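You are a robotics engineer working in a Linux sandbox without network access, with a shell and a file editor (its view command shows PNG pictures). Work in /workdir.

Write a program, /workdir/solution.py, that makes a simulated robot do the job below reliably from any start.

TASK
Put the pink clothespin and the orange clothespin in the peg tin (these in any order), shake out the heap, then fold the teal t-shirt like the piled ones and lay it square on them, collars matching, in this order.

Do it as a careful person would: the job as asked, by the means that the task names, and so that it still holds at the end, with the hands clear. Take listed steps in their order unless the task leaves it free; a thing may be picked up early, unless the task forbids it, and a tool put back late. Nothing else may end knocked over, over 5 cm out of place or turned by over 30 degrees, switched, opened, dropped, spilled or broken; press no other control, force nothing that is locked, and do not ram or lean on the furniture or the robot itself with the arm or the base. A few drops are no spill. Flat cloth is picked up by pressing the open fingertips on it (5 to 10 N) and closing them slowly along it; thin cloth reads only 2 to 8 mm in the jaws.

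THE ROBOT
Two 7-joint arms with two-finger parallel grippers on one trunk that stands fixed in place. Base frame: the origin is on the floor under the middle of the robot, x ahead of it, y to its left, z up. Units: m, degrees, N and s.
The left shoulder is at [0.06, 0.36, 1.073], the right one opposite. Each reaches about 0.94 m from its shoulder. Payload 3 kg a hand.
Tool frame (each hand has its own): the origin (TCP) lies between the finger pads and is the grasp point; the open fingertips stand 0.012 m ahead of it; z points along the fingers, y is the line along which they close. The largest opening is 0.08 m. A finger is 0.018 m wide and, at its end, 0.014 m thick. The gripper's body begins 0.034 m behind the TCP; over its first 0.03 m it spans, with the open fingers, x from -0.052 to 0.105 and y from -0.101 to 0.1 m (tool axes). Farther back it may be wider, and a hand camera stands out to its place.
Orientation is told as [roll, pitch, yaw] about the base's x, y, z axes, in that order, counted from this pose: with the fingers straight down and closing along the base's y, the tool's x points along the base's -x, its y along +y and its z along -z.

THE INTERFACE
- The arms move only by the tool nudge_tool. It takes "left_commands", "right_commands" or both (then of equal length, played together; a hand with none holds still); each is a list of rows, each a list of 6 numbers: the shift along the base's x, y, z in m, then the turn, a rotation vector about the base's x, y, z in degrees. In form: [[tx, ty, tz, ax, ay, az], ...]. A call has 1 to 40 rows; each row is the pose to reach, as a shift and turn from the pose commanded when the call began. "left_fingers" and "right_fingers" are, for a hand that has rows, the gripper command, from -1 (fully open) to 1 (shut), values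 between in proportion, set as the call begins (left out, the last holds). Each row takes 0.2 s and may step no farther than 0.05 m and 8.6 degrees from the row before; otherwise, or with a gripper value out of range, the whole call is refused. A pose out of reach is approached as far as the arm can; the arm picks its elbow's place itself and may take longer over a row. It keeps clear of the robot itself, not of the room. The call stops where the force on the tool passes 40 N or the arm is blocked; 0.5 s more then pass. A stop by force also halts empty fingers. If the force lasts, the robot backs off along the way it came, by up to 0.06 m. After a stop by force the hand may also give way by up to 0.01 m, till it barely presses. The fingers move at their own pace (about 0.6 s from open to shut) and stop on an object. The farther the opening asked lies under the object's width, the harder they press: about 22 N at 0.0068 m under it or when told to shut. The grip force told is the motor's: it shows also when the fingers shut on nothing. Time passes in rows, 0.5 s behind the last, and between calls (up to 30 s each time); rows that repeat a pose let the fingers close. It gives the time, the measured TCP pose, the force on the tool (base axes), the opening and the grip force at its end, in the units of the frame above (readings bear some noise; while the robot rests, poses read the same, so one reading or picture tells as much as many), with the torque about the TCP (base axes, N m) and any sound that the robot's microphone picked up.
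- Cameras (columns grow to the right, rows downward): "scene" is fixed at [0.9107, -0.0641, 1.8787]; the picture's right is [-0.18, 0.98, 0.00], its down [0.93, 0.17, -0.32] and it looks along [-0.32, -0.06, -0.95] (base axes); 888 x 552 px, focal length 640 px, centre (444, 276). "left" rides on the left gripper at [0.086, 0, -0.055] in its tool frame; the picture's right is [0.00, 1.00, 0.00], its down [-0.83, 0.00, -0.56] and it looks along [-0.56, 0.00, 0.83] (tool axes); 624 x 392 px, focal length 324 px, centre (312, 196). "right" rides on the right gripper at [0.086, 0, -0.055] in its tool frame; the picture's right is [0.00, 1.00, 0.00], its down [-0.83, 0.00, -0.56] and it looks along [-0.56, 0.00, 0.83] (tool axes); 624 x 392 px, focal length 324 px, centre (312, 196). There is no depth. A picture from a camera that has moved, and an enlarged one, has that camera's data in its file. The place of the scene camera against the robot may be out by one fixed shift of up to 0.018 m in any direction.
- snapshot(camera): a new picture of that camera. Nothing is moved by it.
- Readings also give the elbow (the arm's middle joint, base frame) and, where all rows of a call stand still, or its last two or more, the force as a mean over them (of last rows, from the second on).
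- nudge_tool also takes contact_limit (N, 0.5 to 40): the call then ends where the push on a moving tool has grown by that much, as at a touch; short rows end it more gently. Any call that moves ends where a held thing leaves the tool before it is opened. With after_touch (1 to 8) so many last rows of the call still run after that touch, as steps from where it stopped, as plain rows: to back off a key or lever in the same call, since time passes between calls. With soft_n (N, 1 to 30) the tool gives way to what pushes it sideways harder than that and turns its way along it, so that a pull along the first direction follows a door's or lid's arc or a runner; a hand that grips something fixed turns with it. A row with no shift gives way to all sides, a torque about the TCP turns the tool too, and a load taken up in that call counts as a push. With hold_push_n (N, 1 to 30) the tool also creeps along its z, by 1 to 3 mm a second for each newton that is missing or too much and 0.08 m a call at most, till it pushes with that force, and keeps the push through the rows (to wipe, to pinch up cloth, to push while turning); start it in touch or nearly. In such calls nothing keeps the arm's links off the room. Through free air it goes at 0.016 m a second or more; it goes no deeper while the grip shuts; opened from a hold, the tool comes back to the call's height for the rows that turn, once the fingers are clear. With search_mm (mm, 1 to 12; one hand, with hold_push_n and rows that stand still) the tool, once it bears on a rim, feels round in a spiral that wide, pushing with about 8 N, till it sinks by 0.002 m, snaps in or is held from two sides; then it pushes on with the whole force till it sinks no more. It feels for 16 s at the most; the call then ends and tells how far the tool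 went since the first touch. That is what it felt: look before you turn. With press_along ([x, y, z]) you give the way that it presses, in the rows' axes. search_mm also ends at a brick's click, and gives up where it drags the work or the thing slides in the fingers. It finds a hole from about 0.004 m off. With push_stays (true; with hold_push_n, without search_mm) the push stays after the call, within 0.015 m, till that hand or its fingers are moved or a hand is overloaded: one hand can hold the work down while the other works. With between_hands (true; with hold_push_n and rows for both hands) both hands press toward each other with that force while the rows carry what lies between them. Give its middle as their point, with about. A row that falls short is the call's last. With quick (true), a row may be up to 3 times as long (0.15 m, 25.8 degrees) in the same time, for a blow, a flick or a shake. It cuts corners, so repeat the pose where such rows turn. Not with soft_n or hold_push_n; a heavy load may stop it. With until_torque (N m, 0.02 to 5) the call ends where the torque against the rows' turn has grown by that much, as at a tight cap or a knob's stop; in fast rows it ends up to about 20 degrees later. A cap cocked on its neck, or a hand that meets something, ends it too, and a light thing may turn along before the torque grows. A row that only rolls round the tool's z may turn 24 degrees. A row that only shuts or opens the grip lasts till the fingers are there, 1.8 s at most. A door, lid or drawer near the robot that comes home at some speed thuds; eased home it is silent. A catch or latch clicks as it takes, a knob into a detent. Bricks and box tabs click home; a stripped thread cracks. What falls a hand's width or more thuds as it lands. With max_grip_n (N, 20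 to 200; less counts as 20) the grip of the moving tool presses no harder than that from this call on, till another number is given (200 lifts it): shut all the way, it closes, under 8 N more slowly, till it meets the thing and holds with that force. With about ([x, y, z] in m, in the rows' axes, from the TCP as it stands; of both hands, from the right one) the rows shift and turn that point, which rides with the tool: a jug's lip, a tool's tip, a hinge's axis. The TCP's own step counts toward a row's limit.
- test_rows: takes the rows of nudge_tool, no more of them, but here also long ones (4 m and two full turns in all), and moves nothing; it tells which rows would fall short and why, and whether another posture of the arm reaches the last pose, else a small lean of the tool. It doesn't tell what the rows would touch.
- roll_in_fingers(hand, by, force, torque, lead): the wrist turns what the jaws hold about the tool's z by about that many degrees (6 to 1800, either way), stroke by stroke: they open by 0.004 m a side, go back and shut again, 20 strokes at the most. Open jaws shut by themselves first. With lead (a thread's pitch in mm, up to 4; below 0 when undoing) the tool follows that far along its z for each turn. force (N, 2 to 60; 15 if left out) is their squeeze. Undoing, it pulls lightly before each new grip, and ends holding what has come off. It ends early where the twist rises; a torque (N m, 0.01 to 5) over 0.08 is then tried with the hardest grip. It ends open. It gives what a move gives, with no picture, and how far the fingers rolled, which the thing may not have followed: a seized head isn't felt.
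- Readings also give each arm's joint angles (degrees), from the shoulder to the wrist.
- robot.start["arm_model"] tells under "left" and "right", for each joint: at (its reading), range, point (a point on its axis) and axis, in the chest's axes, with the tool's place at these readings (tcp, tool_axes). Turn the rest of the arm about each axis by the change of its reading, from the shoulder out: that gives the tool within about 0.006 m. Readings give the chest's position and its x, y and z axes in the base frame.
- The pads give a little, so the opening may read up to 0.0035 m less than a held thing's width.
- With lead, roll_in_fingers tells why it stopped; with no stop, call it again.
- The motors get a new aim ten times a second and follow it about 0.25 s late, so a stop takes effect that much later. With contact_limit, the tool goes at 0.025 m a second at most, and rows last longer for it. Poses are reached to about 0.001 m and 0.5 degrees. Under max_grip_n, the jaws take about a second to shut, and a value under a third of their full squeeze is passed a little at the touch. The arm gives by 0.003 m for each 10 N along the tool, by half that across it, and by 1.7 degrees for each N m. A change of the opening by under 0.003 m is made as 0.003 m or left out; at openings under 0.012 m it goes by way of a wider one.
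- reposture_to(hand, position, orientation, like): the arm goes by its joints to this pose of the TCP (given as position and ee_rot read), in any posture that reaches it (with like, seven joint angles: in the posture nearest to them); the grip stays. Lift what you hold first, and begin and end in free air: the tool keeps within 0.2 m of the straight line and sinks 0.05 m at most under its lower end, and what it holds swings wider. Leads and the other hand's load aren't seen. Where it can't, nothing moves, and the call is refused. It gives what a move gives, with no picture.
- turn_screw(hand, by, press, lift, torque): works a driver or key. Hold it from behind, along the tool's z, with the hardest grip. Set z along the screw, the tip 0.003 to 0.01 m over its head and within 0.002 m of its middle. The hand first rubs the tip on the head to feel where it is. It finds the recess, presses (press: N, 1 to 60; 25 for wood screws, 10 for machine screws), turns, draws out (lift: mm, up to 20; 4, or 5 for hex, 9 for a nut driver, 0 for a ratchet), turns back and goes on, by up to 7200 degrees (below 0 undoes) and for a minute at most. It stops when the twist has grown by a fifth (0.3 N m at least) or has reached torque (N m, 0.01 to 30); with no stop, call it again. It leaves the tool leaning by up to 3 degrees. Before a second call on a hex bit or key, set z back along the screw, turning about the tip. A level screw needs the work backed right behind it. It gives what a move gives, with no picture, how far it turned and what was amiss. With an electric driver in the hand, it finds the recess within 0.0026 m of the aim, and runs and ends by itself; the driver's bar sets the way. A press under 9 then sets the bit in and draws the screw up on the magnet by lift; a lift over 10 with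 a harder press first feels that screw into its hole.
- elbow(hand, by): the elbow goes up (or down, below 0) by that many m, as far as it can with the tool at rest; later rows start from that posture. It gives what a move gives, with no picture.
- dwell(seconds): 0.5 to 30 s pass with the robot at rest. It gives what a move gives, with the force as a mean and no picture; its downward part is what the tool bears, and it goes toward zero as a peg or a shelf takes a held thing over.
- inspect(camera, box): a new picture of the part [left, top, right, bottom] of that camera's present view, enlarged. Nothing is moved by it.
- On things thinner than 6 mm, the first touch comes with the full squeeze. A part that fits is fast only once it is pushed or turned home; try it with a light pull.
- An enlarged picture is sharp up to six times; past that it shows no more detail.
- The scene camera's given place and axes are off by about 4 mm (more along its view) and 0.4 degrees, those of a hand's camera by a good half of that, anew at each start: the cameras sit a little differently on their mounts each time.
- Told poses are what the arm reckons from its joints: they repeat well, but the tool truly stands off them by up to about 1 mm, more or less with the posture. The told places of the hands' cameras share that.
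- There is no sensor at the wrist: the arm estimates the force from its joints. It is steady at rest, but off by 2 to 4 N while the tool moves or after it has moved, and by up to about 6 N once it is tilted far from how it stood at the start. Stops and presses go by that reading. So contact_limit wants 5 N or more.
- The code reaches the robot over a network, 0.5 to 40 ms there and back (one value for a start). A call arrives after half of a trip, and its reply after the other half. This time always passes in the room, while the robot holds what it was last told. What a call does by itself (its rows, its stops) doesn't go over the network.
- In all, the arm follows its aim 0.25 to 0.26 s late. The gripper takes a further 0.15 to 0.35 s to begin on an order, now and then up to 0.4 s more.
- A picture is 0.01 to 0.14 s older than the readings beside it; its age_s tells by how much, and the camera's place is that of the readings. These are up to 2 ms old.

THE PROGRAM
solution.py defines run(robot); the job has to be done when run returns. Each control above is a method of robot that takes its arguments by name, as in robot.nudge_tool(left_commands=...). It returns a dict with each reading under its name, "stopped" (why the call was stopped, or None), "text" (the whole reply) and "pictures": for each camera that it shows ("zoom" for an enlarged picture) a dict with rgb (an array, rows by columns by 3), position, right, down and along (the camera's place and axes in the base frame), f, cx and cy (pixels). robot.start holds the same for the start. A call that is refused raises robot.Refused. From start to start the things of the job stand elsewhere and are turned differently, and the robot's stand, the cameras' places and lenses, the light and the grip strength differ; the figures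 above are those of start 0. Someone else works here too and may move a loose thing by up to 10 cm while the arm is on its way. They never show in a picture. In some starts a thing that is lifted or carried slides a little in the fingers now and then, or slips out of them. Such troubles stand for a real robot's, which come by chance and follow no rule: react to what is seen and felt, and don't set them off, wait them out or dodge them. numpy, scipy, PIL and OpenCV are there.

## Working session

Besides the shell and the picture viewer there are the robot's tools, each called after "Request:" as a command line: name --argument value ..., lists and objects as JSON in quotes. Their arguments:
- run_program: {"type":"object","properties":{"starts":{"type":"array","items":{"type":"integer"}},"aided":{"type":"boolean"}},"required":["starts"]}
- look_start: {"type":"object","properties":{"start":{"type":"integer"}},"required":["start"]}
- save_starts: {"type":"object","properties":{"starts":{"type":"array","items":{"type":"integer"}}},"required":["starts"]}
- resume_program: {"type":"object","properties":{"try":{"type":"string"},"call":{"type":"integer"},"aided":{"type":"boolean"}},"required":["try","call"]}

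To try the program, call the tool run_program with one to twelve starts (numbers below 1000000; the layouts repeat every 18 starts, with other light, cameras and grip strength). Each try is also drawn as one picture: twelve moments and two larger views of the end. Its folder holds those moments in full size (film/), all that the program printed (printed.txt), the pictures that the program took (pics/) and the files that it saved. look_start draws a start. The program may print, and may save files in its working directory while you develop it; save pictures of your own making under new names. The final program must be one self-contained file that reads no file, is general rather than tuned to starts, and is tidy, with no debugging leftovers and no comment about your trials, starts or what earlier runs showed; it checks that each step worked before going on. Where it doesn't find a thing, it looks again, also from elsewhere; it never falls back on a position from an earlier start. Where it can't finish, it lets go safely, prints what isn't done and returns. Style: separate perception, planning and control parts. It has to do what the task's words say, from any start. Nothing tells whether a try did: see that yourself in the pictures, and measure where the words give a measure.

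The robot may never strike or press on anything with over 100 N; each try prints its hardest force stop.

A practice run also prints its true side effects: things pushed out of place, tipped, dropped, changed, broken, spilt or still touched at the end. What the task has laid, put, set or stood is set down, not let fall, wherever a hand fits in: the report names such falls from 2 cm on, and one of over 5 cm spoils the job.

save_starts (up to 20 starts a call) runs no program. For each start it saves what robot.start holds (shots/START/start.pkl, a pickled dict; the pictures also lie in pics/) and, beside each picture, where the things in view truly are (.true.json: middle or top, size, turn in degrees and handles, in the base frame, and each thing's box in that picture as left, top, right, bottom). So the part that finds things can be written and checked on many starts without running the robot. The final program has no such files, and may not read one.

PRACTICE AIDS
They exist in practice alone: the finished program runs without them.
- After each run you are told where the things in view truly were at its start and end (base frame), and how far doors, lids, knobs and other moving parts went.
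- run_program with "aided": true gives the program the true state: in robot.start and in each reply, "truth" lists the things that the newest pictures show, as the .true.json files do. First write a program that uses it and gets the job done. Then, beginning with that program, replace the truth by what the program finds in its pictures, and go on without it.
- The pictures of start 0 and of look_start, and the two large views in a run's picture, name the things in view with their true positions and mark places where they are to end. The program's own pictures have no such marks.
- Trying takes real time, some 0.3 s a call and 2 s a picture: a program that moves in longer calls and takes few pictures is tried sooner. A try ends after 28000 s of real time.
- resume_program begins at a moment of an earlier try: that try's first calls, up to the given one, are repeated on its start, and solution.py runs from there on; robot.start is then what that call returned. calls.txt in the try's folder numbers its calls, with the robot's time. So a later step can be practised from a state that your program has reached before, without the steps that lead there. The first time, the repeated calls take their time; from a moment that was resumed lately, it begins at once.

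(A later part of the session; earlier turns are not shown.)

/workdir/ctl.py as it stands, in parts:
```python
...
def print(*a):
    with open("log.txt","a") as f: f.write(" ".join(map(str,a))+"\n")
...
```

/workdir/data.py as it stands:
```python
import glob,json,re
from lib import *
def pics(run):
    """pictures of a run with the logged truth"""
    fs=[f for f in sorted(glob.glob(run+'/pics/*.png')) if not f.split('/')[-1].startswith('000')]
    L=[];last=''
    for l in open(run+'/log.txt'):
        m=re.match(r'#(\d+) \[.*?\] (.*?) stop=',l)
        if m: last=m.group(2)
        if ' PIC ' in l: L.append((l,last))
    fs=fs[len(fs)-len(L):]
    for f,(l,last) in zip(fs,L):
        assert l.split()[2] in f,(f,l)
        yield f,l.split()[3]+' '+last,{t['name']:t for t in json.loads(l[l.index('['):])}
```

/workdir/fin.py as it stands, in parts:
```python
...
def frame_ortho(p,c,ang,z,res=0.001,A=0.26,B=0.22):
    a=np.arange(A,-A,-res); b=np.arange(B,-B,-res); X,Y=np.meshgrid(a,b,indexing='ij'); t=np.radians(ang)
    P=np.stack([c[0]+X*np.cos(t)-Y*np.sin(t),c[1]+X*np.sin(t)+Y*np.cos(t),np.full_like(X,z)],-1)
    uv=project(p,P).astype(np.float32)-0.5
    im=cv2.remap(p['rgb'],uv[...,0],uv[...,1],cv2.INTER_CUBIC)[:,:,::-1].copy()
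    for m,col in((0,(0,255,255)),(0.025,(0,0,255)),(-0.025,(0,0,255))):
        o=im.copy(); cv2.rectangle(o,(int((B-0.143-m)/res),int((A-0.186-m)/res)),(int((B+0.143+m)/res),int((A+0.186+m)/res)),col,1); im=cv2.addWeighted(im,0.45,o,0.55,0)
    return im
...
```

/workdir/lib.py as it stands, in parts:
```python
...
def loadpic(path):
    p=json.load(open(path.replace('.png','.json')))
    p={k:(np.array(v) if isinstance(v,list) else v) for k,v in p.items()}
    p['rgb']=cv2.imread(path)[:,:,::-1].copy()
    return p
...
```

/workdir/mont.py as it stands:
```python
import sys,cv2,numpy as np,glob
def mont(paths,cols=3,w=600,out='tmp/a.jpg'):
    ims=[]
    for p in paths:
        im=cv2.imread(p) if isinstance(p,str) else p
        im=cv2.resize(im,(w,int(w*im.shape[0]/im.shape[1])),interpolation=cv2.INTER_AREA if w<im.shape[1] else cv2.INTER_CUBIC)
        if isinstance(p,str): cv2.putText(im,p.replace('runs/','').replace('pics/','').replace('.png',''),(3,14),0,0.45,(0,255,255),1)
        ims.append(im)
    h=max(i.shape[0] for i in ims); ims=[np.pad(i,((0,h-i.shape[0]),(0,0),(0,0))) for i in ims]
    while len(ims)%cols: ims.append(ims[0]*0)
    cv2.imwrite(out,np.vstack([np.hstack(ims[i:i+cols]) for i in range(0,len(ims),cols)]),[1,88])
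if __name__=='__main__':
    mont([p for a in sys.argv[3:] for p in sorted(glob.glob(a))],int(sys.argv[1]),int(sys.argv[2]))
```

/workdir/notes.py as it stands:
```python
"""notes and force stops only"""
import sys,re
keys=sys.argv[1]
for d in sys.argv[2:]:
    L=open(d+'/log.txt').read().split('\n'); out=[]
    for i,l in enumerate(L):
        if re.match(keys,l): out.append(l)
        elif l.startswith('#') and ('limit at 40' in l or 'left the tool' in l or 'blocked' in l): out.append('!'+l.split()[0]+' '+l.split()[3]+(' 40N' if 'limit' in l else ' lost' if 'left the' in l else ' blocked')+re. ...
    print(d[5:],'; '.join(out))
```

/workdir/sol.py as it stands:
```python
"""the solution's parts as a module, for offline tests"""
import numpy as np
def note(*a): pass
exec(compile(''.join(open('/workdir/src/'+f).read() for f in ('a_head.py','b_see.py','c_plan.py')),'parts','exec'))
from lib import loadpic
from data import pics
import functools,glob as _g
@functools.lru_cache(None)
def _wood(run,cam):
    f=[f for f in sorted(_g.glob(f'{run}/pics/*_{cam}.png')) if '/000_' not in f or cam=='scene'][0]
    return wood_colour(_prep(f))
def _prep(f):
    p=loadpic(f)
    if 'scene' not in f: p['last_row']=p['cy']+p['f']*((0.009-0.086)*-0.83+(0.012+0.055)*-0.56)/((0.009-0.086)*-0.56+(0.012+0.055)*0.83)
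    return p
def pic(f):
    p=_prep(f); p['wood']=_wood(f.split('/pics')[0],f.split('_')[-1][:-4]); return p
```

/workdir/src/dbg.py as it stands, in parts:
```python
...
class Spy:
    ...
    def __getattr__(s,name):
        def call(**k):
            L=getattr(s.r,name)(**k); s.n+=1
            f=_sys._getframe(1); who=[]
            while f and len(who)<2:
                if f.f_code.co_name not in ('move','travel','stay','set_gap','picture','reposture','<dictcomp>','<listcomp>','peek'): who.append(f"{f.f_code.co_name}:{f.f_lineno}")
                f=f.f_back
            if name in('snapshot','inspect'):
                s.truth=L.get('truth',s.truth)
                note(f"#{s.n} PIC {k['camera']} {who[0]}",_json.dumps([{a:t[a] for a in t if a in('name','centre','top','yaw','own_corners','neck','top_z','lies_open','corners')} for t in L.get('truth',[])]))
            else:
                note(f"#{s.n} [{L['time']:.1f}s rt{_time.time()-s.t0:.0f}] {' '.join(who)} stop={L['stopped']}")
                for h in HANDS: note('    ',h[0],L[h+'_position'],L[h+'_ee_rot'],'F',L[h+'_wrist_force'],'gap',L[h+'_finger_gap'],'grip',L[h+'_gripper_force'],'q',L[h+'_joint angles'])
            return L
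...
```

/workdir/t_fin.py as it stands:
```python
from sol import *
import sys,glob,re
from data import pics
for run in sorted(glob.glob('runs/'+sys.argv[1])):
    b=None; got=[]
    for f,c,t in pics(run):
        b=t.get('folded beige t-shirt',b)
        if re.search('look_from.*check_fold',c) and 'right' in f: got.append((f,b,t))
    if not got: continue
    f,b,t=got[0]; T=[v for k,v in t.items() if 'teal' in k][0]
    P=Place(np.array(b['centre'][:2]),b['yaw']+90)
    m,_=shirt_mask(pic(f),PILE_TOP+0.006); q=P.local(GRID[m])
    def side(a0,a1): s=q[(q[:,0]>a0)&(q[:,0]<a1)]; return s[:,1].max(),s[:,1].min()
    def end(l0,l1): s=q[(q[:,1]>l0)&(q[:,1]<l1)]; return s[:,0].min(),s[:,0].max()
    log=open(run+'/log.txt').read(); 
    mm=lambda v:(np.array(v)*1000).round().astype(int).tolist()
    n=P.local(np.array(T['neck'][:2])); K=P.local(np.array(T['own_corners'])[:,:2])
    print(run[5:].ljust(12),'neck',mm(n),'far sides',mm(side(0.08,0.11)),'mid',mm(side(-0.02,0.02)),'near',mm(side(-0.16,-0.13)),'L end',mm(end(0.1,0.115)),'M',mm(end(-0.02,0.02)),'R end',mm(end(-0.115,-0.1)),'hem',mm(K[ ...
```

Request:
run_program --starts '[37,41,45,47,51,53,38,43,52,48,39,50]' --aided true

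```text
start 37: the program ran to its end; ended at 341 s after 206 calls; force stops 0; side effects: none; picture: runs/029_start37/film.png
truly, at the start (base frame, m): pink clothespin middle [0.633, -0.588, 0.758], turned -103.0 degrees; peg tin inside top [0.631, 0.297, 0.754], turned -87.0 degrees; orange clothespin middle [0.757, -0.592, 0.758], turned -94.0 degrees; teal t-shirt middle [0.724, 0.005, 0.791], its own corners (two of the hem, then the upper outer ends) [[0.629, -0.008, 0.759], [0.732, 0.027, 0.751], [0.638, -0.102, 0.758], [0.649, 0.069, 0.751]], the middle of its top edge [0.83, -0.029, 0.754], 12% lying open; peg tin middle [0.631, 0.297, 0.767], turned -87.0 degrees
truly, at the end (base frame, m): pink clothespin middle [0.628, 0.278, 0.762], turned -88.0 degrees; peg tin inside top [0.631, 0.297, 0.754], turned -87.0 degrees; orange clothespin middle [0.626, 0.319, 0.762], turned -90.0 degrees; teal t-shirt middle [0.739, -0.408, 0.803], its own corners (two of the hem, then the upper outer ends) [[0.887, -0.362, 0.792], [0.817, -0.363, 0.791], [0.797, -0.381, 0.79], [0.778, -0.465, 0.806]], the middle of its top edge [0.931, -0.385, 0.791], 28% lying open; folded beige t-shirt middle [0.766, -0.397, 0.779], turned -85.0 degrees; folded grey t-shirt middle [0.77, -0.395, 0.759], turned -86.0 degrees; peg tin middle [0.631, 0.297, 0.767], turned -87.0 degrees
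Not done: folding the shirt neatly onto the pile (its edges lie up to 1.9 cm off those of the pile)

start 41: the program ran to its end; ended at 382 s after 241 calls; force stops 0; side effects: none; picture: runs/029_start41/film.png
truly, at the start (base frame, m): pink clothespin middle [0.664, -0.587, 0.758], turned -85.0 degrees; peg tin inside top [0.679, 0.298, 0.754], turned -84.0 degrees; orange clothespin middle [0.772, -0.595, 0.758], turned -84.0 degrees; teal t-shirt middle [0.736, -0.025, 0.791], its own corners (two of the hem, then the upper outer ends) [[0.831, -0.012, 0.759], [0.728, -0.047, 0.751], [0.822, 0.082, 0.758], [0.811, -0.089, 0.751]], the middle of its top edge [0.63, 0.009, 0.754], 12% lying open
truly, at the end (base frame, m): pink clothespin middle [0.674, 0.274, 0.762], turned -89.0 degrees; peg tin inside top [0.679, 0.298, 0.754], turned -84.0 degrees; orange clothespin middle [0.672, 0.316, 0.762], turned -90.0 degrees; teal t-shirt middle [0.737, -0.397, 0.801], its own corners (two of the hem, then the upper outer ends) [[0.887, -0.337, 0.791], [0.849, -0.379, 0.792], [0.801, -0.367, 0.79], [0.758, -0.446, 0.799]], the middle of its top edge [0.918, -0.374, 0.791], 28% lying open; folded beige t-shirt middle [0.769, -0.393, 0.779], turned -85.0 degrees; folded grey t-shirt middle [0.773, -0.39, 0.759], turned -86.0 degrees; peg tin middle [0.679, 0.298, 0.767], turned -84.0 degrees
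Trying again: a move was stopped (stopped in row 9 (right hand): the held thing left the tool; the commanded pose is now the measured one)
Not done: folding the shirt neatly onto the pile (its edges lie up to 2.6 cm off those of the pile)

start 45: the program ran to its end; ended at 352 s after 208 calls; force stops 0; side effects: none; picture: runs/029_start45/film.png
truly, at the start (base frame, m): pink clothespin middle [0.673, -0.58, 0.758], turned -90.0 degrees; peg tin inside top [0.645, 0.303, 0.754], turned -101.0 degrees; orange clothespin middle [0.775, -0.579, 0.758], turned -86.0 degrees; teal t-shirt middle [0.724, 0.005, 0.791], its own corners (two of the hem, then the upper outer ends) [[0.629, -0.008, 0.759], [0.732, 0.027, 0.751], [0.638, -0.102, 0.758], [0.649, 0.069, 0.751]], the middle of its top edge [0.83, -0.029, 0.754], 12% lying open; folded beige t-shirt middle [0.753, -0.388, 0.779], turned -87.0 degrees; folded grey t-shirt middle [0.758, -0.393, 0.759], turned -90.0 degrees
truly, at the end (base frame, m): pink clothespin middle [0.645, 0.324, 0.762], turned -102.0 degrees; peg tin inside top [0.645, 0.303, 0.754], turned -101.0 degrees; orange clothespin middle [0.64, 0.283, 0.762], turned -101.0 degrees; teal t-shirt middle [0.709, -0.401, 0.801], its own corners (two of the hem, then the upper outer ends) [[0.842, -0.359, 0.791], [0.857, -0.408, 0.796], [0.744, -0.353, 0.79], [0.745, -0.413, 0.808]], the middle of its top edge [0.892, -0.392, 0.791], 28% lying open; folded beige t-shirt middle [0.731, -0.391, 0.779], turned -86.0 degrees; folded grey t-shirt middle [0.734, -0.388, 0.759], turned -86.0 degrees; peg tin middle [0.645, 0.303, 0.767], turned -101.0 degrees

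start 47: the program ran to its end; ended at 353 s after 203 calls; force stops 0; side effects: none; picture: runs/029_start47/film.png
truly, at the start (base frame, m): pink clothespin middle [0.682, -0.598, 0.758], turned -90.0 degrees; peg tin inside top [0.684, 0.337, 0.754], turned -84.0 degrees; orange clothespin middle [0.774, -0.59, 0.758], turned -86.0 degrees; teal t-shirt middle [0.736, -0.025, 0.791], its own corners (two of the hem, then the upper outer ends) [[0.831, -0.012, 0.759], [0.728, -0.047, 0.751], [0.822, 0.082, 0.758], [0.811, -0.089, 0.751]], the middle of its top edge [0.63, 0.009, 0.754], 12% lying open; peg tin middle [0.684, 0.337, 0.767], turned -84.0 degrees
truly, at the end (base frame, m): pink clothespin middle [0.677, 0.315, 0.762], turned -86.0 degrees; peg tin inside top [0.684, 0.337, 0.754], turned -84.0 degrees; orange clothespin middle [0.679, 0.358, 0.762], turned -90.0 degrees; teal t-shirt middle [0.7, -0.413, 0.802], its own corners (two of the hem, then the upper outer ends) [[0.843, -0.375, 0.791], [0.742, -0.406, 0.798], [0.764, -0.355, 0.79], [0.723, -0.449, 0.817]], the middle of its top edge [0.888, -0.368, 0.793], 29% lying open; folded beige t-shirt middle [0.741, -0.396, 0.779], turned -84.0 degrees; folded grey t-shirt middle [0.746, -0.395, 0.759], turned -86.0 degrees

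start 51: the program ran to its end; ended at 345 s after 215 calls; force stops 0; side effects: none; picture: runs/029_start51/film.png
truly, at the start (base frame, m): pink clothespin middle [0.673, -0.593, 0.758], turned -97.0 degrees; peg tin inside top [0.655, 0.338, 0.754], turned -92.0 degrees; orange clothespin middle [0.778, -0.58, 0.758], turned -100.0 degrees; teal t-shirt middle [0.736, -0.025, 0.791], its own corners (two of the hem, then the upper outer ends) [[0.831, -0.012, 0.759], [0.728, -0.047, 0.751], [0.822, 0.082, 0.758], [0.811, -0.089, 0.751]], the middle of its top edge [0.63, 0.009, 0.754], 12% lying open; peg tin middle [0.655, 0.338, 0.767], turned -92.0 degrees
truly, at the end (base frame, m): pink clothespin middle [0.65, 0.318, 0.762], turned -90.0 degrees; peg tin inside top [0.655, 0.338, 0.754], turned -92.0 degrees; orange clothespin middle [0.654, 0.36, 0.762], turned -89.0 degrees; teal t-shirt middle [0.734, -0.4, 0.802], its own corners (two of the hem, then the upper outer ends) [[0.89, -0.335, 0.792], [0.849, -0.369, 0.797], [0.781, -0.361, 0.79], [0.757, -0.452, 0.806]], the middle of its top edge [0.916, -0.385, 0.791], 26% lying open; folded beige t-shirt middle [0.767, -0.395, 0.779], turned -86.0 degrees; folded grey t-shirt middle [0.77, -0.391, 0.759], turned -86.0 degrees; peg tin middle [0.655, 0.338, 0.767], turned -92.0 degrees
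Trying again: the pink pin was missed

start 53: the program ran to its end; ended at 379 s after 227 calls; force stops 0; side effects: none; picture: runs/029_start53/film.png
truly, at the start (base frame, m): pink clothespin middle [0.649, -0.581, 0.758], turned -94.0 degrees; peg tin inside top [0.642, 0.323, 0.754], turned -105.0 degrees; orange clothespin middle [0.771, -0.591, 0.758], turned -98.0 degrees; teal t-shirt middle [0.736, -0.025, 0.791], its own corners (two of the hem, then the upper outer ends) [[0.831, -0.012, 0.759], [0.728, -0.047, 0.751], [0.822, 0.082, 0.758], [0.811, -0.089, 0.751]], the middle of its top edge [0.63, 0.009, 0.754], 12% lying open; folded beige t-shirt middle [0.765, -0.399, 0.779], turned -87.0 degrees; folded grey t-shirt middle [0.77, -0.405, 0.759], turned -90.0 degrees
truly, at the end (base frame, m): pink clothespin middle [0.643, 0.344, 0.762], turned -105.0 degrees; peg tin inside top [0.642, 0.323, 0.754], turned -105.0 degrees; orange clothespin middle [0.636, 0.301, 0.762], turned -105.0 degrees; teal t-shirt middle [0.723, -0.408, 0.801], its own corners (two of the hem, then the upper outer ends) [[0.868, -0.29, 0.798], [0.846, -0.397, 0.791], [0.779, -0.355, 0.79], [0.744, -0.454, 0.811]], the middle of its top edge [0.898, -0.374, 0.791], 28% lying open; folded beige t-shirt middle [0.752, -0.398, 0.779], turned -85.0 degrees; folded grey t-shirt middle [0.756, -0.396, 0.759], turned -86.0 degrees; peg tin middle [0.642, 0.323, 0.767], turned -105.0 degrees

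start 38: the program ran to its end; ended at 389 s after 252 calls; force stops 1, the hardest at 40 N; side effects: none; picture: runs/029_start38/film.png
truly, at the start (base frame, m): pink clothespin middle [0.65, -0.58, 0.758], turned -80.0 degrees; peg tin inside top [0.659, 0.321, 0.754], turned -98.0 degrees; orange clothespin middle [0.763, -0.578, 0.758], turned -90.0 degrees; teal t-shirt middle [0.736, -0.025, 0.791], its own corners (two of the hem, then the upper outer ends) [[0.831, -0.012, 0.759], [0.728, -0.047, 0.751], [0.822, 0.082, 0.758], [0.811, -0.089, 0.751]], the middle of its top edge [0.63, 0.009, 0.754], 12% lying open; folded beige t-shirt middle [0.765, -0.399, 0.779], turned -87.0 degrees; folded grey t-shirt middle [0.77, -0.405, 0.759], turned -90.0 degrees; peg tin middle [0.659, 0.321, 0.767], turned -98.0 degrees
truly, at the end (base frame, m): pink clothespin middle [0.658, 0.342, 0.762], turned -97.0 degrees; peg tin inside top [0.659, 0.321, 0.754], turned -98.0 degrees; orange clothespin middle [0.656, 0.3, 0.762], turned -95.0 degrees; teal t-shirt middle [0.718, -0.406, 0.801], its own corners (two of the hem, then the upper outer ends) [[0.844, -0.349, 0.791], [0.842, -0.409, 0.798], [0.753, -0.373, 0.797], [0.769, -0.45, 0.808]], the middle of its top edge [0.905, -0.396, 0.791], 29% lying open; folded beige t-shirt middle [0.738, -0.4, 0.779], turned -85.0 degrees; folded grey t-shirt middle [0.728, -0.397, 0.759], turned -86.0 degrees; peg tin middle [0.659, 0.321, 0.767], turned -98.0 degrees
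Trying again: the orange pin was missed

start 43: the program ran to its end; ended at 336 s after 198 calls; force stops 0; side effects: none; picture: runs/029_start43/film.png
truly, at the start (base frame, m): pink clothespin middle [0.642, -0.59, 0.758], turned -80.0 degrees; peg tin inside top [0.639, 0.294, 0.754], turned -74.0 degrees; orange clothespin middle [0.75, -0.579, 0.758], turned -81.0 degrees; teal t-shirt middle [0.724, 0.005, 0.791], its own corners (two of the hem, then the upper outer ends) [[0.629, -0.008, 0.759], [0.732, 0.027, 0.751], [0.638, -0.102, 0.758], [0.649, 0.069, 0.751]], the middle of its top edge [0.83, -0.029, 0.754], 12% lying open; folded beige t-shirt middle [0.762, -0.393, 0.779], turned -88.0 degrees; folded grey t-shirt middle [0.769, -0.4, 0.759], turned -91.0 degrees
truly, at the end (base frame, m): pink clothespin middle [0.639, 0.27, 0.762], turned -75.0 degrees; peg tin inside top [0.639, 0.294, 0.754], turned -74.0 degrees; orange clothespin middle [0.631, 0.313, 0.762], turned -72.0 degrees; teal t-shirt middle [0.747, -0.385, 0.801], its own corners (two of the hem, then the upper outer ends) [[0.864, -0.347, 0.803], [0.874, -0.414, 0.797], [0.785, -0.375, 0.79], [0.793, -0.439, 0.798]], the middle of its top edge [0.932, -0.371, 0.791], 29% lying open; folded beige t-shirt middle [0.769, -0.383, 0.779], turned -87.0 degrees; folded grey t-shirt middle [0.77, -0.38, 0.759], turned -87.0 degrees; peg tin middle [0.639, 0.294, 0.767], turned -74.0 degrees
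Not done: folding the shirt neatly onto the pile (its edges lie up to 3.0 cm off those of the pile)

start 52: the program ran to its end; ended at 181 s after 142 calls; force stops 1, the hardest at 40 N; side effects: none; picture: runs/029_start52/film.png
truly, at the start (base frame, m): pink clothespin middle [0.629, -0.589, 0.758], turned -99.0 degrees; peg tin inside top [0.654, 0.303, 0.754], turned -72.0 degrees; orange clothespin middle [0.761, -0.576, 0.758], turned -96.0 degrees; teal t-shirt middle [0.736, -0.025, 0.791], its own corners (two of the hem, then the upper outer ends) [[0.831, -0.012, 0.759], [0.728, -0.047, 0.751], [0.822, 0.082, 0.758], [0.811, -0.089, 0.751]], the middle of its top edge [0.63, 0.009, 0.754], 12% lying open; peg tin middle [0.654, 0.303, 0.767], turned -72.0 degrees; folded beige t-shirt middle [0.765, -0.399, 0.779], turned -87.0 degrees; folded grey t-shirt middle [0.77, -0.405, 0.759], turned -90.0 degrees
truly, at the end (base frame, m): pink clothespin middle [0.658, 0.28, 0.762], turned -71.0 degrees; peg tin inside top [0.654, 0.303, 0.754], turned -72.0 degrees; orange clothespin middle [0.649, 0.316, 0.762], turned -71.0 degrees; teal t-shirt middle [0.736, -0.025, 0.791], its own corners (two of the hem, then the upper outer ends) [[0.831, -0.012, 0.759], [0.728, -0.047, 0.751], [0.822, 0.082, 0.758], [0.811, -0.089, 0.751]], the middle of its top edge [0.63, 0.009, 0.754], 12% lying open; folded beige t-shirt middle [0.766, -0.399, 0.779], turned -84.0 degrees; folded grey t-shirt middle [0.771, -0.397, 0.759], turned -86.0 degrees; peg tin middle [0.654, 0.303, 0.767], turned -72.0 degrees
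Not done: shaking out the heap and folding the shirt (the pile did not slide as it should)

start 48: the program ran to its end; ended at 248 s after 155 calls; force stops 0; side effects: none; picture: runs/029_start48/film.png
truly, at the start (base frame, m): pink clothespin middle [0.645, -0.584, 0.758], turned -81.0 degrees; peg tin inside top [0.665, 0.298, 0.754], turned -97.0 degrees; orange clothespin middle [0.777, -0.573, 0.758], turned -89.0 degrees; teal t-shirt middle [0.724, 0.005, 0.791], its own corners (two of the hem, then the upper outer ends) [[0.629, -0.008, 0.759], [0.732, 0.027, 0.751], [0.638, -0.102, 0.758], [0.649, 0.069, 0.751]], the middle of its top edge [0.83, -0.029, 0.754], 12% lying open
truly, at the end (base frame, m): pink clothespin middle [0.664, 0.317, 0.762], turned -95.0 degrees; peg tin inside top [0.665, 0.298, 0.754], turned -97.0 degrees; orange clothespin middle [0.664, 0.276, 0.762], turned -95.0 degrees; teal t-shirt middle [0.744, -0.167, 0.765], its own corners (two of the hem, then the upper outer ends) [[0.696, -0.525, 0.792], [0.989, -0.325, 0.766], [0.925, -0.049, 0.751], [0.564, -0.042, 0.751]], the middle of its top edge [0.724, 0.091, 0.752], 64% lying open; folded beige t-shirt middle [0.767, -0.391, 0.779], turned -84.0 degrees; folded grey t-shirt middle [0.773, -0.383, 0.759], turned -84.0 degrees
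Trying again: the fingertips met nothing
Not done: folding the shirt neatly onto the pile (the shirt lies on the table)
Not done: sliding the pile back to its place (the pile was not found)

start 39: the program ran to its end; ended at 378 s after 219 calls; force stops 0; side effects: none; picture: runs/029_start39/film.png
truly, at the start (base frame, m): pink clothespin middle [0.632, -0.586, 0.758], turned -86.0 degrees; peg tin inside top [0.659, 0.318, 0.754], turned -68.0 degrees; orange clothespin middle [0.747, -0.575, 0.758], turned -91.0 degrees; teal t-shirt middle [0.724, 0.005, 0.791], its own corners (two of the hem, then the upper outer ends) [[0.629, -0.008, 0.759], [0.732, 0.027, 0.751], [0.638, -0.102, 0.758], [0.649, 0.069, 0.751]], the middle of its top edge [0.83, -0.029, 0.754], 12% lying open
truly, at the end (base frame, m): pink clothespin middle [0.663, 0.299, 0.762], turned -71.0 degrees; peg tin inside top [0.659, 0.318, 0.754], turned -68.0 degrees; orange clothespin middle [0.652, 0.332, 0.762], turned -71.0 degrees; teal t-shirt middle [0.733, -0.411, 0.8], its own corners (two of the hem, then the upper outer ends) [[0.889, -0.311, 0.791], [0.849, -0.392, 0.794], [0.781, -0.348, 0.79], [0.756, -0.458, 0.799]], the middle of its top edge [0.915, -0.396, 0.791], 29% lying open; folded beige t-shirt middle [0.752, -0.404, 0.779], turned -86.0 degrees; folded grey t-shirt middle [0.757, -0.399, 0.759], turned -86.0 degrees; peg tin middle [0.659, 0.318, 0.767], turned -68.0 degrees

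start 50: the program ran to its end; ended at 385 s after 232 calls; force stops 0; side effects: none; picture: runs/029_start50/film.png
truly, at the start (base frame, m): pink clothespin middle [0.648, -0.595, 0.758], turned -94.0 degrees; peg tin inside top [0.673, 0.291, 0.754], turned -62.0 degrees; orange clothespin middle [0.76, -0.597, 0.758], turned -90.0 degrees; teal t-shirt middle [0.736, -0.025, 0.791], its own corners (two of the hem, then the upper outer ends) [[0.831, -0.012, 0.759], [0.728, -0.047, 0.751], [0.822, 0.082, 0.758], [0.811, -0.089, 0.751]], the middle of its top edge [0.63, 0.009, 0.754], 12% lying open; folded beige t-shirt middle [0.765, -0.399, 0.779], turned -87.0 degrees; folded grey t-shirt middle [0.77, -0.405, 0.759], turned -90.0 degrees
truly, at the end (base frame, m): pink clothespin middle [0.676, 0.271, 0.762], turned -65.0 degrees; peg tin inside top [0.673, 0.291, 0.754], turned -62.0 degrees; orange clothespin middle [0.663, 0.308, 0.762], turned -66.0 degrees; teal t-shirt middle [0.751, -0.397, 0.8], its own corners (two of the hem, then the upper outer ends) [[0.874, -0.373, 0.792], [0.904, -0.418, 0.79], [0.824, -0.351, 0.79], [0.789, -0.453, 0.799]], the middle of its top edge [0.927, -0.361, 0.791], 29% lying open; folded beige t-shirt middle [0.766, -0.392, 0.779], turned -85.0 degrees; folded grey t-shirt middle [0.77, -0.389, 0.759], turned -86.0 degrees; peg tin middle [0.673, 0.291, 0.767], turned -62.0 degrees
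Not done: folding the shirt neatly onto the pile (its edges lie up to 2.6 cm off those of the pile)
```

```bash
cd /workdir; cp -r src old/src029; python notes.py 'GAP|HOLD|EASE|TROUBLE|ENDGAP|WIDTH|EDGES|PAT' runs/029_* | cut -c1-620; python notes.py 'PILE |SLID' runs/029_* | cut -c1-600; python t_fin.py '029_*'; python fin.py '029_*' 'look_from.*check_fold' right 0 0.001 4
```

```text
029_start37 GAP l 0.0077; EASE; GAP r 0.0047; HOLD 0.004 0.0043; GAP l 0.0037; HOLD 0.0037 0.0043; WIDTH 0.4464; GAP l 0.0034; GAP l 0.0037; GAP r 0.004; HOLD 0.0037 0.0037; GAP l 0.0053; GAP r 0.0084; ENDGAP 0.0084 0.3288 -0.1289 -3.6983; HOLD 0.0047 0.0068; EDGES 0.0189 0.0177; PAT 0.014; PAT 0.0078; PAT 0.007; PAT 0.0078; PAT 0.0073; PAT 0.0069
029_start38 !#109 slide_pile:876 40Nl; GAP l 0.0048; EASE; GAP r 0.0036; HOLD 0.0046 0.0036; GAP l 0.0025; HOLD 0.0025 0.0036; WIDTH 0.454; GAP l 0.0034; GAP l 0.007; GAP r 0.0073; HOLD 0.004 0.0034; GAP l 0.0045; GAP r 0.0073; ENDGAP 0.0073 0.3325 -0.1391 -6.7137; HOLD 0.004 0.007; EDGES 0.0171 0.0089; PAT 0.0126; PAT 0.0106; PAT 0.0124; PAT 0.0101; PAT 0.0104; PAT 0.009
029_start39 GAP l 0.0076; GAP r 0.0064; HOLD 0.0042 0.0044; GAP l 0.004; HOLD 0.0036 0.0044; WIDTH 0.4188; GAP l 0.0032; GAP l 0.0032; GAP l 0.0046; GAP r 0.0036; GAP r 0.0036; GAP r 0.0048; HOLD 0.0042 0.0044; GAP l 0.005; GAP r 0.007; ENDGAP 0.007 0.3269 -0.1271 0.2923; HOLD 0.0048 0.0068; EDGES 0.0133 0.0008; PAT 0.0164; PAT 0.0107; PAT 0.0128; PAT 0.0099; PAT 0.011; PAT 0.0123
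029_start41 !#53 pass_pin_over:859 lostr; GAP l 0.0066; EASE; GAP r 0.0048; HOLD 0.0066 0.0048; GAP l 0.0033; HOLD 0.0033 0.0045; WIDTH 0.4484; GAP l 0.003; GAP l 0.0033; GAP l 0.0036; GAP r 0.0063; HOLD 0.0036 0.0033; GAP l 0.0042; GAP r 0.0063; ENDGAP 0.0063 0.3189 -0.1162 -0.4487; HOLD 0.0039 0.0045; EDGES 0.0255 0.0086; PAT 0.0161; PAT 0.0098; PAT 0.0135; PAT 0.0101; PAT 0.0094; PAT 0.0104
029_start43 GAP l 0.0064; GAP r 0.0062; HOLD 0.0046 0.0053; GAP l 0.0025; HOLD 0.0025 0.0053; WIDTH 0.4232; GAP l 0.0032; GAP l 0.0041; GAP r 0.0044; HOLD 0.0039 0.0041; GAP l 0.0053; GAP r 0.0087; ENDGAP 0.0087 0.3208 -0.1384 -6.7103; HOLD 0.0046 0.0076; EDGES 0.0301 0.012; PAT 0.0186; PAT 0.0121; PAT 0.0138; PAT 0.0112; PAT 0.0113; PAT 0.0147
029_start45 GAP l 0.0044; EASE; GAP r 0.0048; HOLD 0.0041 0.0048; GAP l 0.0037; HOLD 0.0033 0.0044; WIDTH 0.4364; GAP l 0.0033; GAP l 0.0033; GAP l 0.0033; GAP r 0.0041; HOLD 0.0033 0.0037; GAP l 0.0044; GAP r 0.0067; ENDGAP 0.0067 0.3143 -0.1568 -8.873; HOLD 0.0041 0.0063; EDGES 0.0101 0.0037; PAT 0.0115; PAT 0.0108; PAT 0.01; PAT 0.0107; PAT 0.0107; PAT 0.0098
029_start47 GAP l 0.0051; EASE; GAP r 0.0046; HOLD 0.0049 0.0046; GAP l 0.004; HOLD 0.0038 0.0046; WIDTH 0.4504; GAP l 0.0036; GAP l 0.0032; GAP l 0.008; GAP r 0.0067; HOLD 0.0036 0.0032; GAP l 0.0061; GAP r 0.0072; ENDGAP 0.0072 0.3143 -0.1229 -0.6468; HOLD 0.0046 0.004; EDGES 0.0219 0.0095; PAT 0.0071; PAT 0.0082; PAT 0.0125; PAT 0.0073; PAT 0.0074; PAT 0.0069
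029_start48 GAP l 0.0084; EASE; GAP r 0.0054; HOLD 0.0042 0.0051; GAP l 0.0027; HOLD 0.0024 0.0048; WIDTH 0.456; TROUBLE the fingertips met nothing
029_start50 GAP l 0.004; EASE; GAP r 0.004; HOLD 0.0039 0.004; GAP l 0.0037; HOLD 0.0034 0.004; WIDTH 0.4284; GAP l 0.003; GAP l 0.0036; GAP l 0.0032; GAP r 0.0075; HOLD 0.0032 0.0032; GAP l 0.0034; GAP r 0.0042; GAP r 0.0045; GAP r 0.0067; ENDGAP 0.0067 0.3207 -0.1388 -3.9449; HOLD 0.0032 0.0065; EDGES 0.0256 0.0088; PAT 0.0183; PAT 0.0104; PAT 0.0116; PAT 0.0115; PAT 0.0098; PAT 0.0129
029_start51 GAP l 0.0077; EASE; GAP r 0.004; HOLD 0.0047 0.004; GAP l 0.0037; HOLD 0.0037 0.0037; WIDTH 0.4504; GAP l 0.0043; GAP r 0.0077; HOLD 0.004 0.0031; GAP l 0.0037; GAP r 0.0087; ENDGAP 0.0087 0.3194 -0.1144 -2.3827; HOLD 0.0037 0.0074; EDGES 0.0237 0.0066; PAT 0.0167; PAT 0.0103; PAT 0.0136; PAT 0.0089; PAT 0.0093; PAT 0.0128
029_start52 !#86 slide_pile:876 40Nl; PAT 0.0071; PAT 0.0038; PAT 0.0066; PAT 0.0068; PAT 0.0061; PAT 0.0044
029_start53 GAP l 0.0067; EASE; GAP r 0.0056; HOLD 0.0061 0.0038; GAP l 0.0034; HOLD 0.0034 0.0038; WIDTH 0.4424; GAP l 0.0031; GAP l 0.007; GAP r 0.0032; GAP r 0.0036; GAP r 0.004; HOLD 0.0032 0.004; GAP l 0.0038; GAP r 0.0068; ENDGAP 0.0068 0.3111 -0.1212 -1.9185; HOLD 0.0036 0.0065; EDGES 0.0234 0.0079; PAT 0.0137; PAT 0.0109; PAT 0.0132; PAT 0.0098; PAT 0.0106; PAT 0.0095
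029_start37 SLID [-0.15, 11.0] None 0.7733 0.7702; PILE [0.0397, -0.0119] 10.4077; SLID [-0.16, 12.0] None 0.7737 0.77; PILE [0.0055, 0.0055] 5.1364; SLID [-0.15, 11.0] None 0.7708 0.7721; PILE [-0.005, 0.0013] 1.5188
029_start38 !#109 slide_pile:876 40Nl; SLID [-0.15, 11.0] row 9 (left ha 0.7737 0.7721; PILE [0.1128, -0.0052] 35.8529; SLID [-0.135, 11.0] None 0.7716 0.7706; PILE [0.0121, -0.0012] 3.3665; SLID [-0.16, 12.0] None 0.7744 0.7707; PILE [-0.0029, 0.0169] 4.7636; SLID [-0.15, 11.0] None 0.7683 0.7721; PILE [-0.0212, -0.0014] 0.5374
029_start39 SLID [-0.16, 11.0] None 0.7731 0.7708; PILE [0.0461, -0.0145] 11.4493; SLID [-0.13, 11.0] None 0.7733 0.769; PILE [0.0227, -0.0192] 2.3171; SLID [-0.16, 11.0] None 0.771 0.7726; PILE [-0.0064, -0.0052] -0.1269
029_start41 !#53 pass_pin_over:859 lostr; SLID [-0.145, 11.0] None 0.7733 0.7708; PILE [0.0402, -0.009] 10.1455; SLID [-0.16, 12.0] None 0.7736 0.77; PILE [0.0064, 0.0092] 5.4691; SLID [-0.145, 11.0] None 0.7688 0.7718; PILE [-0.0039, 0.0079] 1.6263
029_start43 SLID [-0.13, 11.0] None 0.7726 0.771; PILE [0.0339, -0.0104] 5.8263; SLID [-0.135, 11.0] None 0.7726 0.7701; PILE [0.0118, 0.0078] 1.5961
029_start45 SLID [-0.13, 11.0] None 0.7738 0.7703; PILE [0.0283, -0.0186] 5.3009; SLID [-0.135, 11.0] None 0.7677 0.7727; PILE [-0.021, -0.0076] 0.8185
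029_start47 SLID [-0.15, 11.0] None 0.7749 0.7707; PILE [0.0331, -0.0129] 8.1301; SLID [-0.15, 11.0] None 0.7668 0.7724; PILE [-0.0336, -0.0027] 2.3014
029_start48 SLID [-0.145, 11.0] None 0.7749 0.7705; PILE [0.0353, -0.0114] 8.5491; SLID [-0.145, 11.0] None 0.7699 0.7708
029_start50 SLID [-0.145, 11.0] None 0.7731 0.7698; PILE [0.0407, -0.0088] 10.1247; SLID [-0.16, 12.0] None 0.7735 0.7694; PILE [0.0091, 0.0144] 7.125; SLID [-0.145, 11.0] None 0.7714 0.7732; PILE [0.0047, 0.0041] 3.0693
029_start51 SLID [-0.145, 11.0] None 0.7747 0.7709; PILE [0.0408, -0.0124] 10.3758; SLID [-0.16, 12.0] None 0.7748 0.7699; PILE [0.0077, 0.0084] 5.7106; SLID [-0.15, 11.0] None 0.7705 0.7718; PILE [-0.0023, 0.0031] 1.2075
029_start52 !#86 slide_pile:876 40Nl; SLID [-0.155, 11.0] row 8 (left ha 0.7719 0.7723; PILE [0.1208, -0.0115] 39.8636; SLID [-0.15, 11.0] None 0.7719 0.7699; PILE [0.0503, -0.0231] 10.4077; SLID [-0.145, 11.0] None 0.7723 0.7698; PILE [0.0442, -0.0235] 8.9726; SLID [-0.155, 11.0] None 0.7686 0.7736; PILE [-0.0065, 0.0009] 2.5261
029_start53 SLID [-0.15, 11.0] None 0.7733 0.7704; PILE [0.0346, -0.0149] 8.1301; SLID [-0.15, 11.0] None 0.7666 0.7731; PILE [-0.0187, -0.0035] 2.6291
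029_start37  neck [163, 3] far sides [130, -130] mid [129, -134] near [134, -137] L end [-185, 154] M [-199, 156] R end [-179, 160] hem [122, 28, 52, 32] top 0.055
029_start38  neck [166, -8] far sides [146, -135] mid [150, -144] near [150, -132] L end [-189, 158] M [-187, 160] R end [-188, 159] hem [109, 41, 102, -17] top 0.045
029_start39  neck [158, 0] far sides [130, -142] mid [136, -142] near [140, -138] L end [-175, 161] M [-175, 156] R end [-179, 161] hem [138, 86, 94, 7] top 0.049
029_start41  neck [150, 7] far sides [141, -126] mid [143, -130] near [144, -123] L end [-198, 141] M [-195, 143] R end [-195, 154] hem [122, 46, 81, 8] top 0.045
029_start43  neck [160, 5] far sides [153, -124] mid [156, -124] near [157, -139] L end [-193, 160] M [-183, 156] R end [-158, 154] hem [95, 33, 101, -35] top 0.057
029_start45  neck [160, -10] far sides [134, -141] mid [134, -147] near [138, -139] L end [-189, 158] M [-181, 159] R end [-174, 168] hem [113, 25, 125, -25] top 0.046
029_start47  neck [149, 16] far sides [138, -145] mid [138, -149] near [137, -157] L end [-197, 145] M [-186, 142] R end [-186, 142] hem [102, 14, 0, -9] top 0.051
029_start50  neck [161, 21] far sides [150, -134] mid [144, -143] near [140, -135] L end [-200, 158] M [-188, 159] R end [-162, 166] hem [107, 12, 134, -35] top 0.049
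029_start51  neck [149, 0] far sides [134, -130] mid [136, -134] near [141, -130] L end [-195, 149] M [-178, 143] R end [-168, 147] hem [126, 50, 83, 20] top 0.063
029_start53  neck [146, 16] far sides [139, -141] mid [137, -142] near [133, -138] L end [-195, 149] M [-184, 144] R end [-178, 152] hem [118, 106, 93, -6] top 0.056
```

View /workdir/tmp/a.jpg

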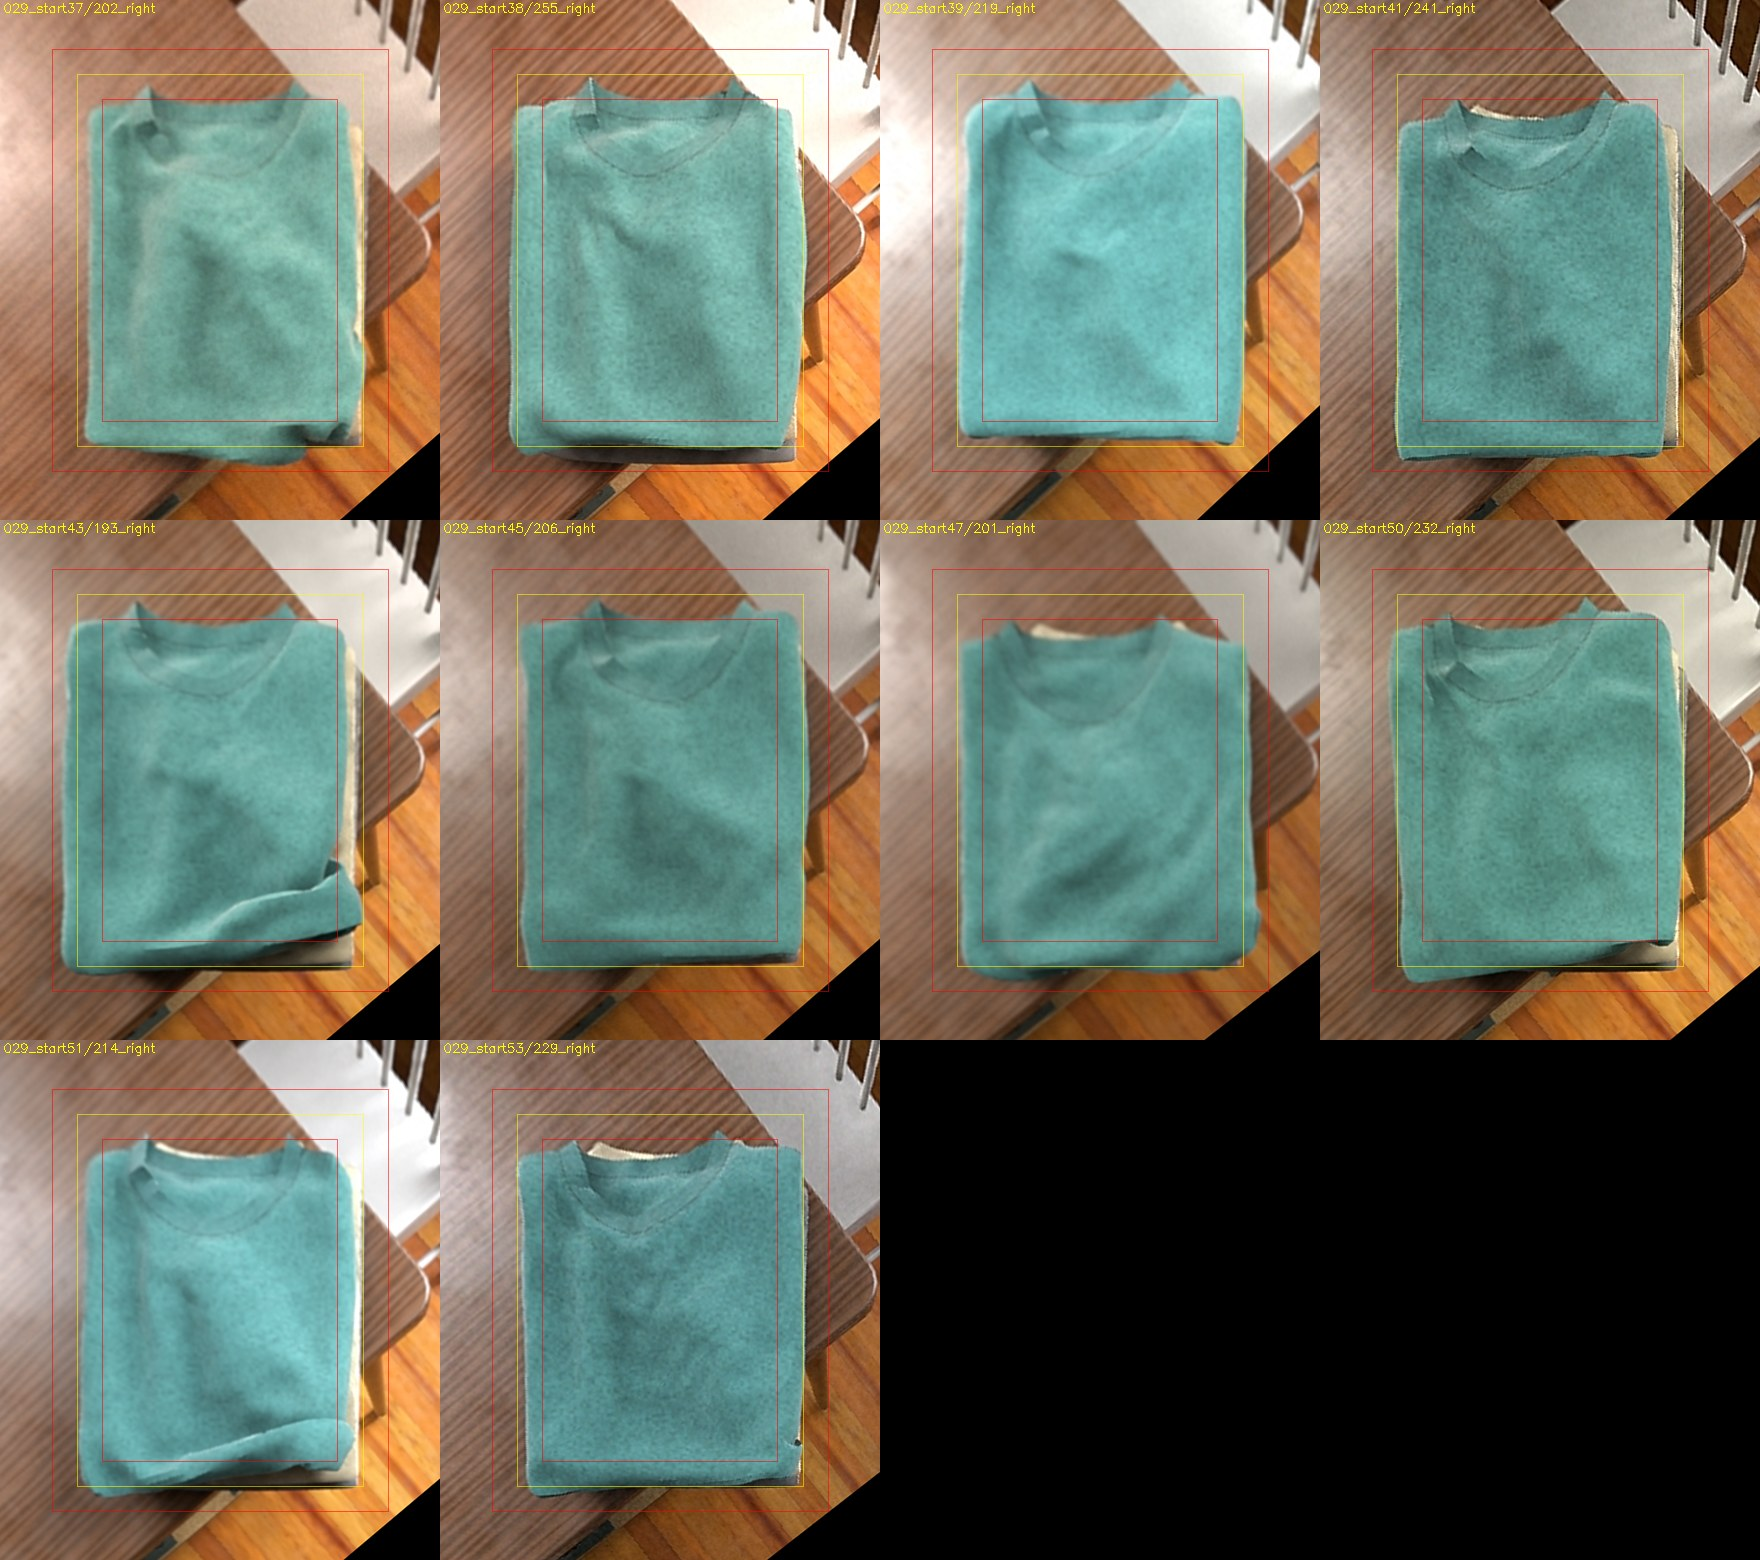

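```bash
cd /workdir && cat > t_pat.py <<'E'
from sol import *
import sys,glob,re
from data import pics
from fin import frame_ortho
from lib import loadpic
from mont import mont
ims=[]
for run in sorted(glob.glob('runs/029_*')):
    got=[(f,t) for f,c,t in pics(run) if 'survey' in c or ('look' in c and False)]
    if len(got)<6:
        allp=[(f,t) for f,c,t in pics(run) if 'right' in f]; got=allp[-6:]
    b=None
    for f,c,t in pics(run): b=t.get('folded beige t-shirt',b)
    tz=[]
    for f,t in (got[1],got[4]):
        T=[v for k,v in t.items() if 'teal' in k]
        tz.append((round(T[0]['top_z']-0.789,3),T[0]['centre'][2],T[0]['lies_open']) if T else None)
        if run[-2:] not in('48','52'):
            im=frame_ortho(loadpic(f),b['centre'],b['yaw']+90,0.80,0.00135); cv2.putText(im,f[5:16]+' '+str(tz[-1][0]),(3,12),0,0.45,(0,255,255),1); ims.append(im)
    print(run,tz)
mont(ims,6,ims[0].shape[1])
E
python t_pat.py; grep -v PIC runs/029_start48/log.txt | grep -B22 TROUBLE | cut -c1-190
```

```text
runs/029_start37 [(0.055, 0.804, 0.28), (0.047, 0.803, 0.28)]
runs/029_start38 [(0.04, 0.802, 0.29), (0.033, 0.801, 0.29)]
runs/029_start39 [(0.046, 0.801, 0.28), (0.031, 0.8, 0.29)]
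runs/029_start41 [(0.042, 0.802, 0.27), (0.037, 0.801, 0.28)]
runs/029_start43 [(0.05, 0.802, 0.28), (0.04, 0.801, 0.29)]
runs/029_start45 [(0.044, 0.802, 0.28), (0.037, 0.801, 0.28)]
runs/029_start47 [(0.051, 0.804, 0.28), (0.043, 0.802, 0.29)]
runs/029_start48 [(0.639, 0.992, 0.09), (0.03, 0.765, 0.64)]
runs/029_start50 [(0.043, 0.801, 0.28), (0.033, 0.8, 0.29)]
runs/029_start51 [(0.061, 0.803, 0.26), (0.05, 0.802, 0.26)]
runs/029_start52 [(0.092, 0.791, 0.12), (0.092, 0.791, 0.12)]
runs/029_start53 [(0.055, 0.802, 0.27), (0.036, 0.801, 0.28)]
     r [0.4596, -0.4202, 1.2706] [-0.1, 0.1, 0.0] F [0.7, 1.6, 0.2] gap 0.0348 grip 0.1 q [-12.0, -26.5, 2.6, 116.0, 1.0, 90.5, -9.6]
#132 [208.6s rt1785] take_waist:1045 fold_shirt:1137 stop=None
     l [0.5002, 0.1004, 0.9502] [-0.1, -18.0, -15.0] F [-0.5, 1.1, 2.0] gap 0.0345 grip 0.0 q [47.6, -0.7, -17.6, 145.5, -15.2, 18.3, 28.6]
     r [0.8696, -0.2045, 0.8896] [0.1, 19.8, 175.2] F [1.3, -1.4, -0.6] gap 0.0348 grip 0.1 q [-3.7, 57.3, 23.8, 66.2, -35.3, 43.7, -146.2]
#133 [210.3s rt1788] take_waist:1046 fold_shirt:1137 stop=None
     l [0.5417, -0.0927, 0.8593] [0.0, -17.9, -15.1] F [0.4, 3.2, 1.0] gap 0.0345 grip 0.2 q [53.8, 31.3, -10.5, 114.0, -10.5, 19.9, 39.9]
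     r [0.8699, -0.2053, 0.8897] [0.0, 19.8, 175.1] F [1.5, 0.1, -0.9] gap 0.0348 grip 0.0 q [-3.7, 57.3, 23.7, 66.2, -35.3, 43.6, -146.1]
#134 [212.0s rt1789] pinch:916 take_waist:1047 stop=None
     l [0.5566, -0.1886, 0.8179] [0.2, -24.0, -22.0] F [-0.6, 1.7, 1.9] gap 0.0546 grip 0.0 q [57.6, 46.5, -10.8, 96.2, -13.4, 17.2, 41.8]
     r [0.8701, -0.2043, 0.8897] [0.0, 19.8, 175.1] F [1.4, 0.3, -0.9] gap 0.0348 grip 0.0 q [-3.6, 57.4, 23.8, 65.9, -35.3, 43.8, -146.2]
#135 [213.9s rt1792] press:629 pinch:918 stop=None
     l [0.5601, -0.1897, 0.8089] [0.2, -24.0, -22.0] F [0.2, 2.9, 1.9] gap 0.0546 grip 0.1 q [57.3, 48.1, -10.7, 94.9, -13.3, 16.9, 41.7]
     r [0.8701, -0.2044, 0.8898] [0.0, 19.8, 175.1] F [1.3, 0.3, -0.8] gap 0.0348 grip 0.0 q [-3.7, 57.4, 23.8, 65.9, -35.3, 43.8, -146.2]
#136 [215.9s rt1804] press:629 pinch:918 stop=None
     l [0.5654, -0.1919, 0.7967] [0.2, -24.0, -22.0] F [-1.7, -0.3, 1.6] gap 0.0546 grip 0.1 q [56.8, 50.4, -10.4, 92.8, -13.1, 16.8, 41.5]
     r [0.8701, -0.2044, 0.8898] [0.0, 19.8, 175.1] F [1.2, 0.4, -0.9] gap 0.0348 grip 0.0 q [-3.7, 57.4, 23.7, 66.0, -35.3, 43.8, -146.2]
#137 [217.8s rt1824] press:629 pinch:918 stop=None
     l [0.5689, -0.1935, 0.7874] [0.2, -24.0, -22.0] F [0.4, 1.1, 1.6] gap 0.0546 grip 0.0 q [56.4, 52.0, -10.3, 91.3, -13.0, 16.6, 41.4]
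     r [0.8701, -0.2044, 0.8898] [0.0, 19.8, 175.1] F [1.4, 0.4, -0.9] gap 0.0348 grip 0.0 q [-3.7, 57.4, 23.7, 65.9, -35.3, 43.8, -146.2]
#138 [219.8s rt1844] press:629 pinch:918 stop=None
     l [0.5734, -0.195, 0.7773] [0.2, -24.0, -22.0] F [-1.4, 1.8, 1.4] gap 0.0546 grip 0.1 q [56.0, 53.9, -10.1, 89.4, -12.8, 16.5, 41.2]
     r [0.8701, -0.2044, 0.8897] [0.0, 19.8, 175.1] F [1.8, 0.4, -0.9] gap 0.0348 grip 0.1 q [-3.7, 57.4, 23.7, 65.9, -35.3, 43.8, -146.2]
TROUBLE the fingertips met nothing
```

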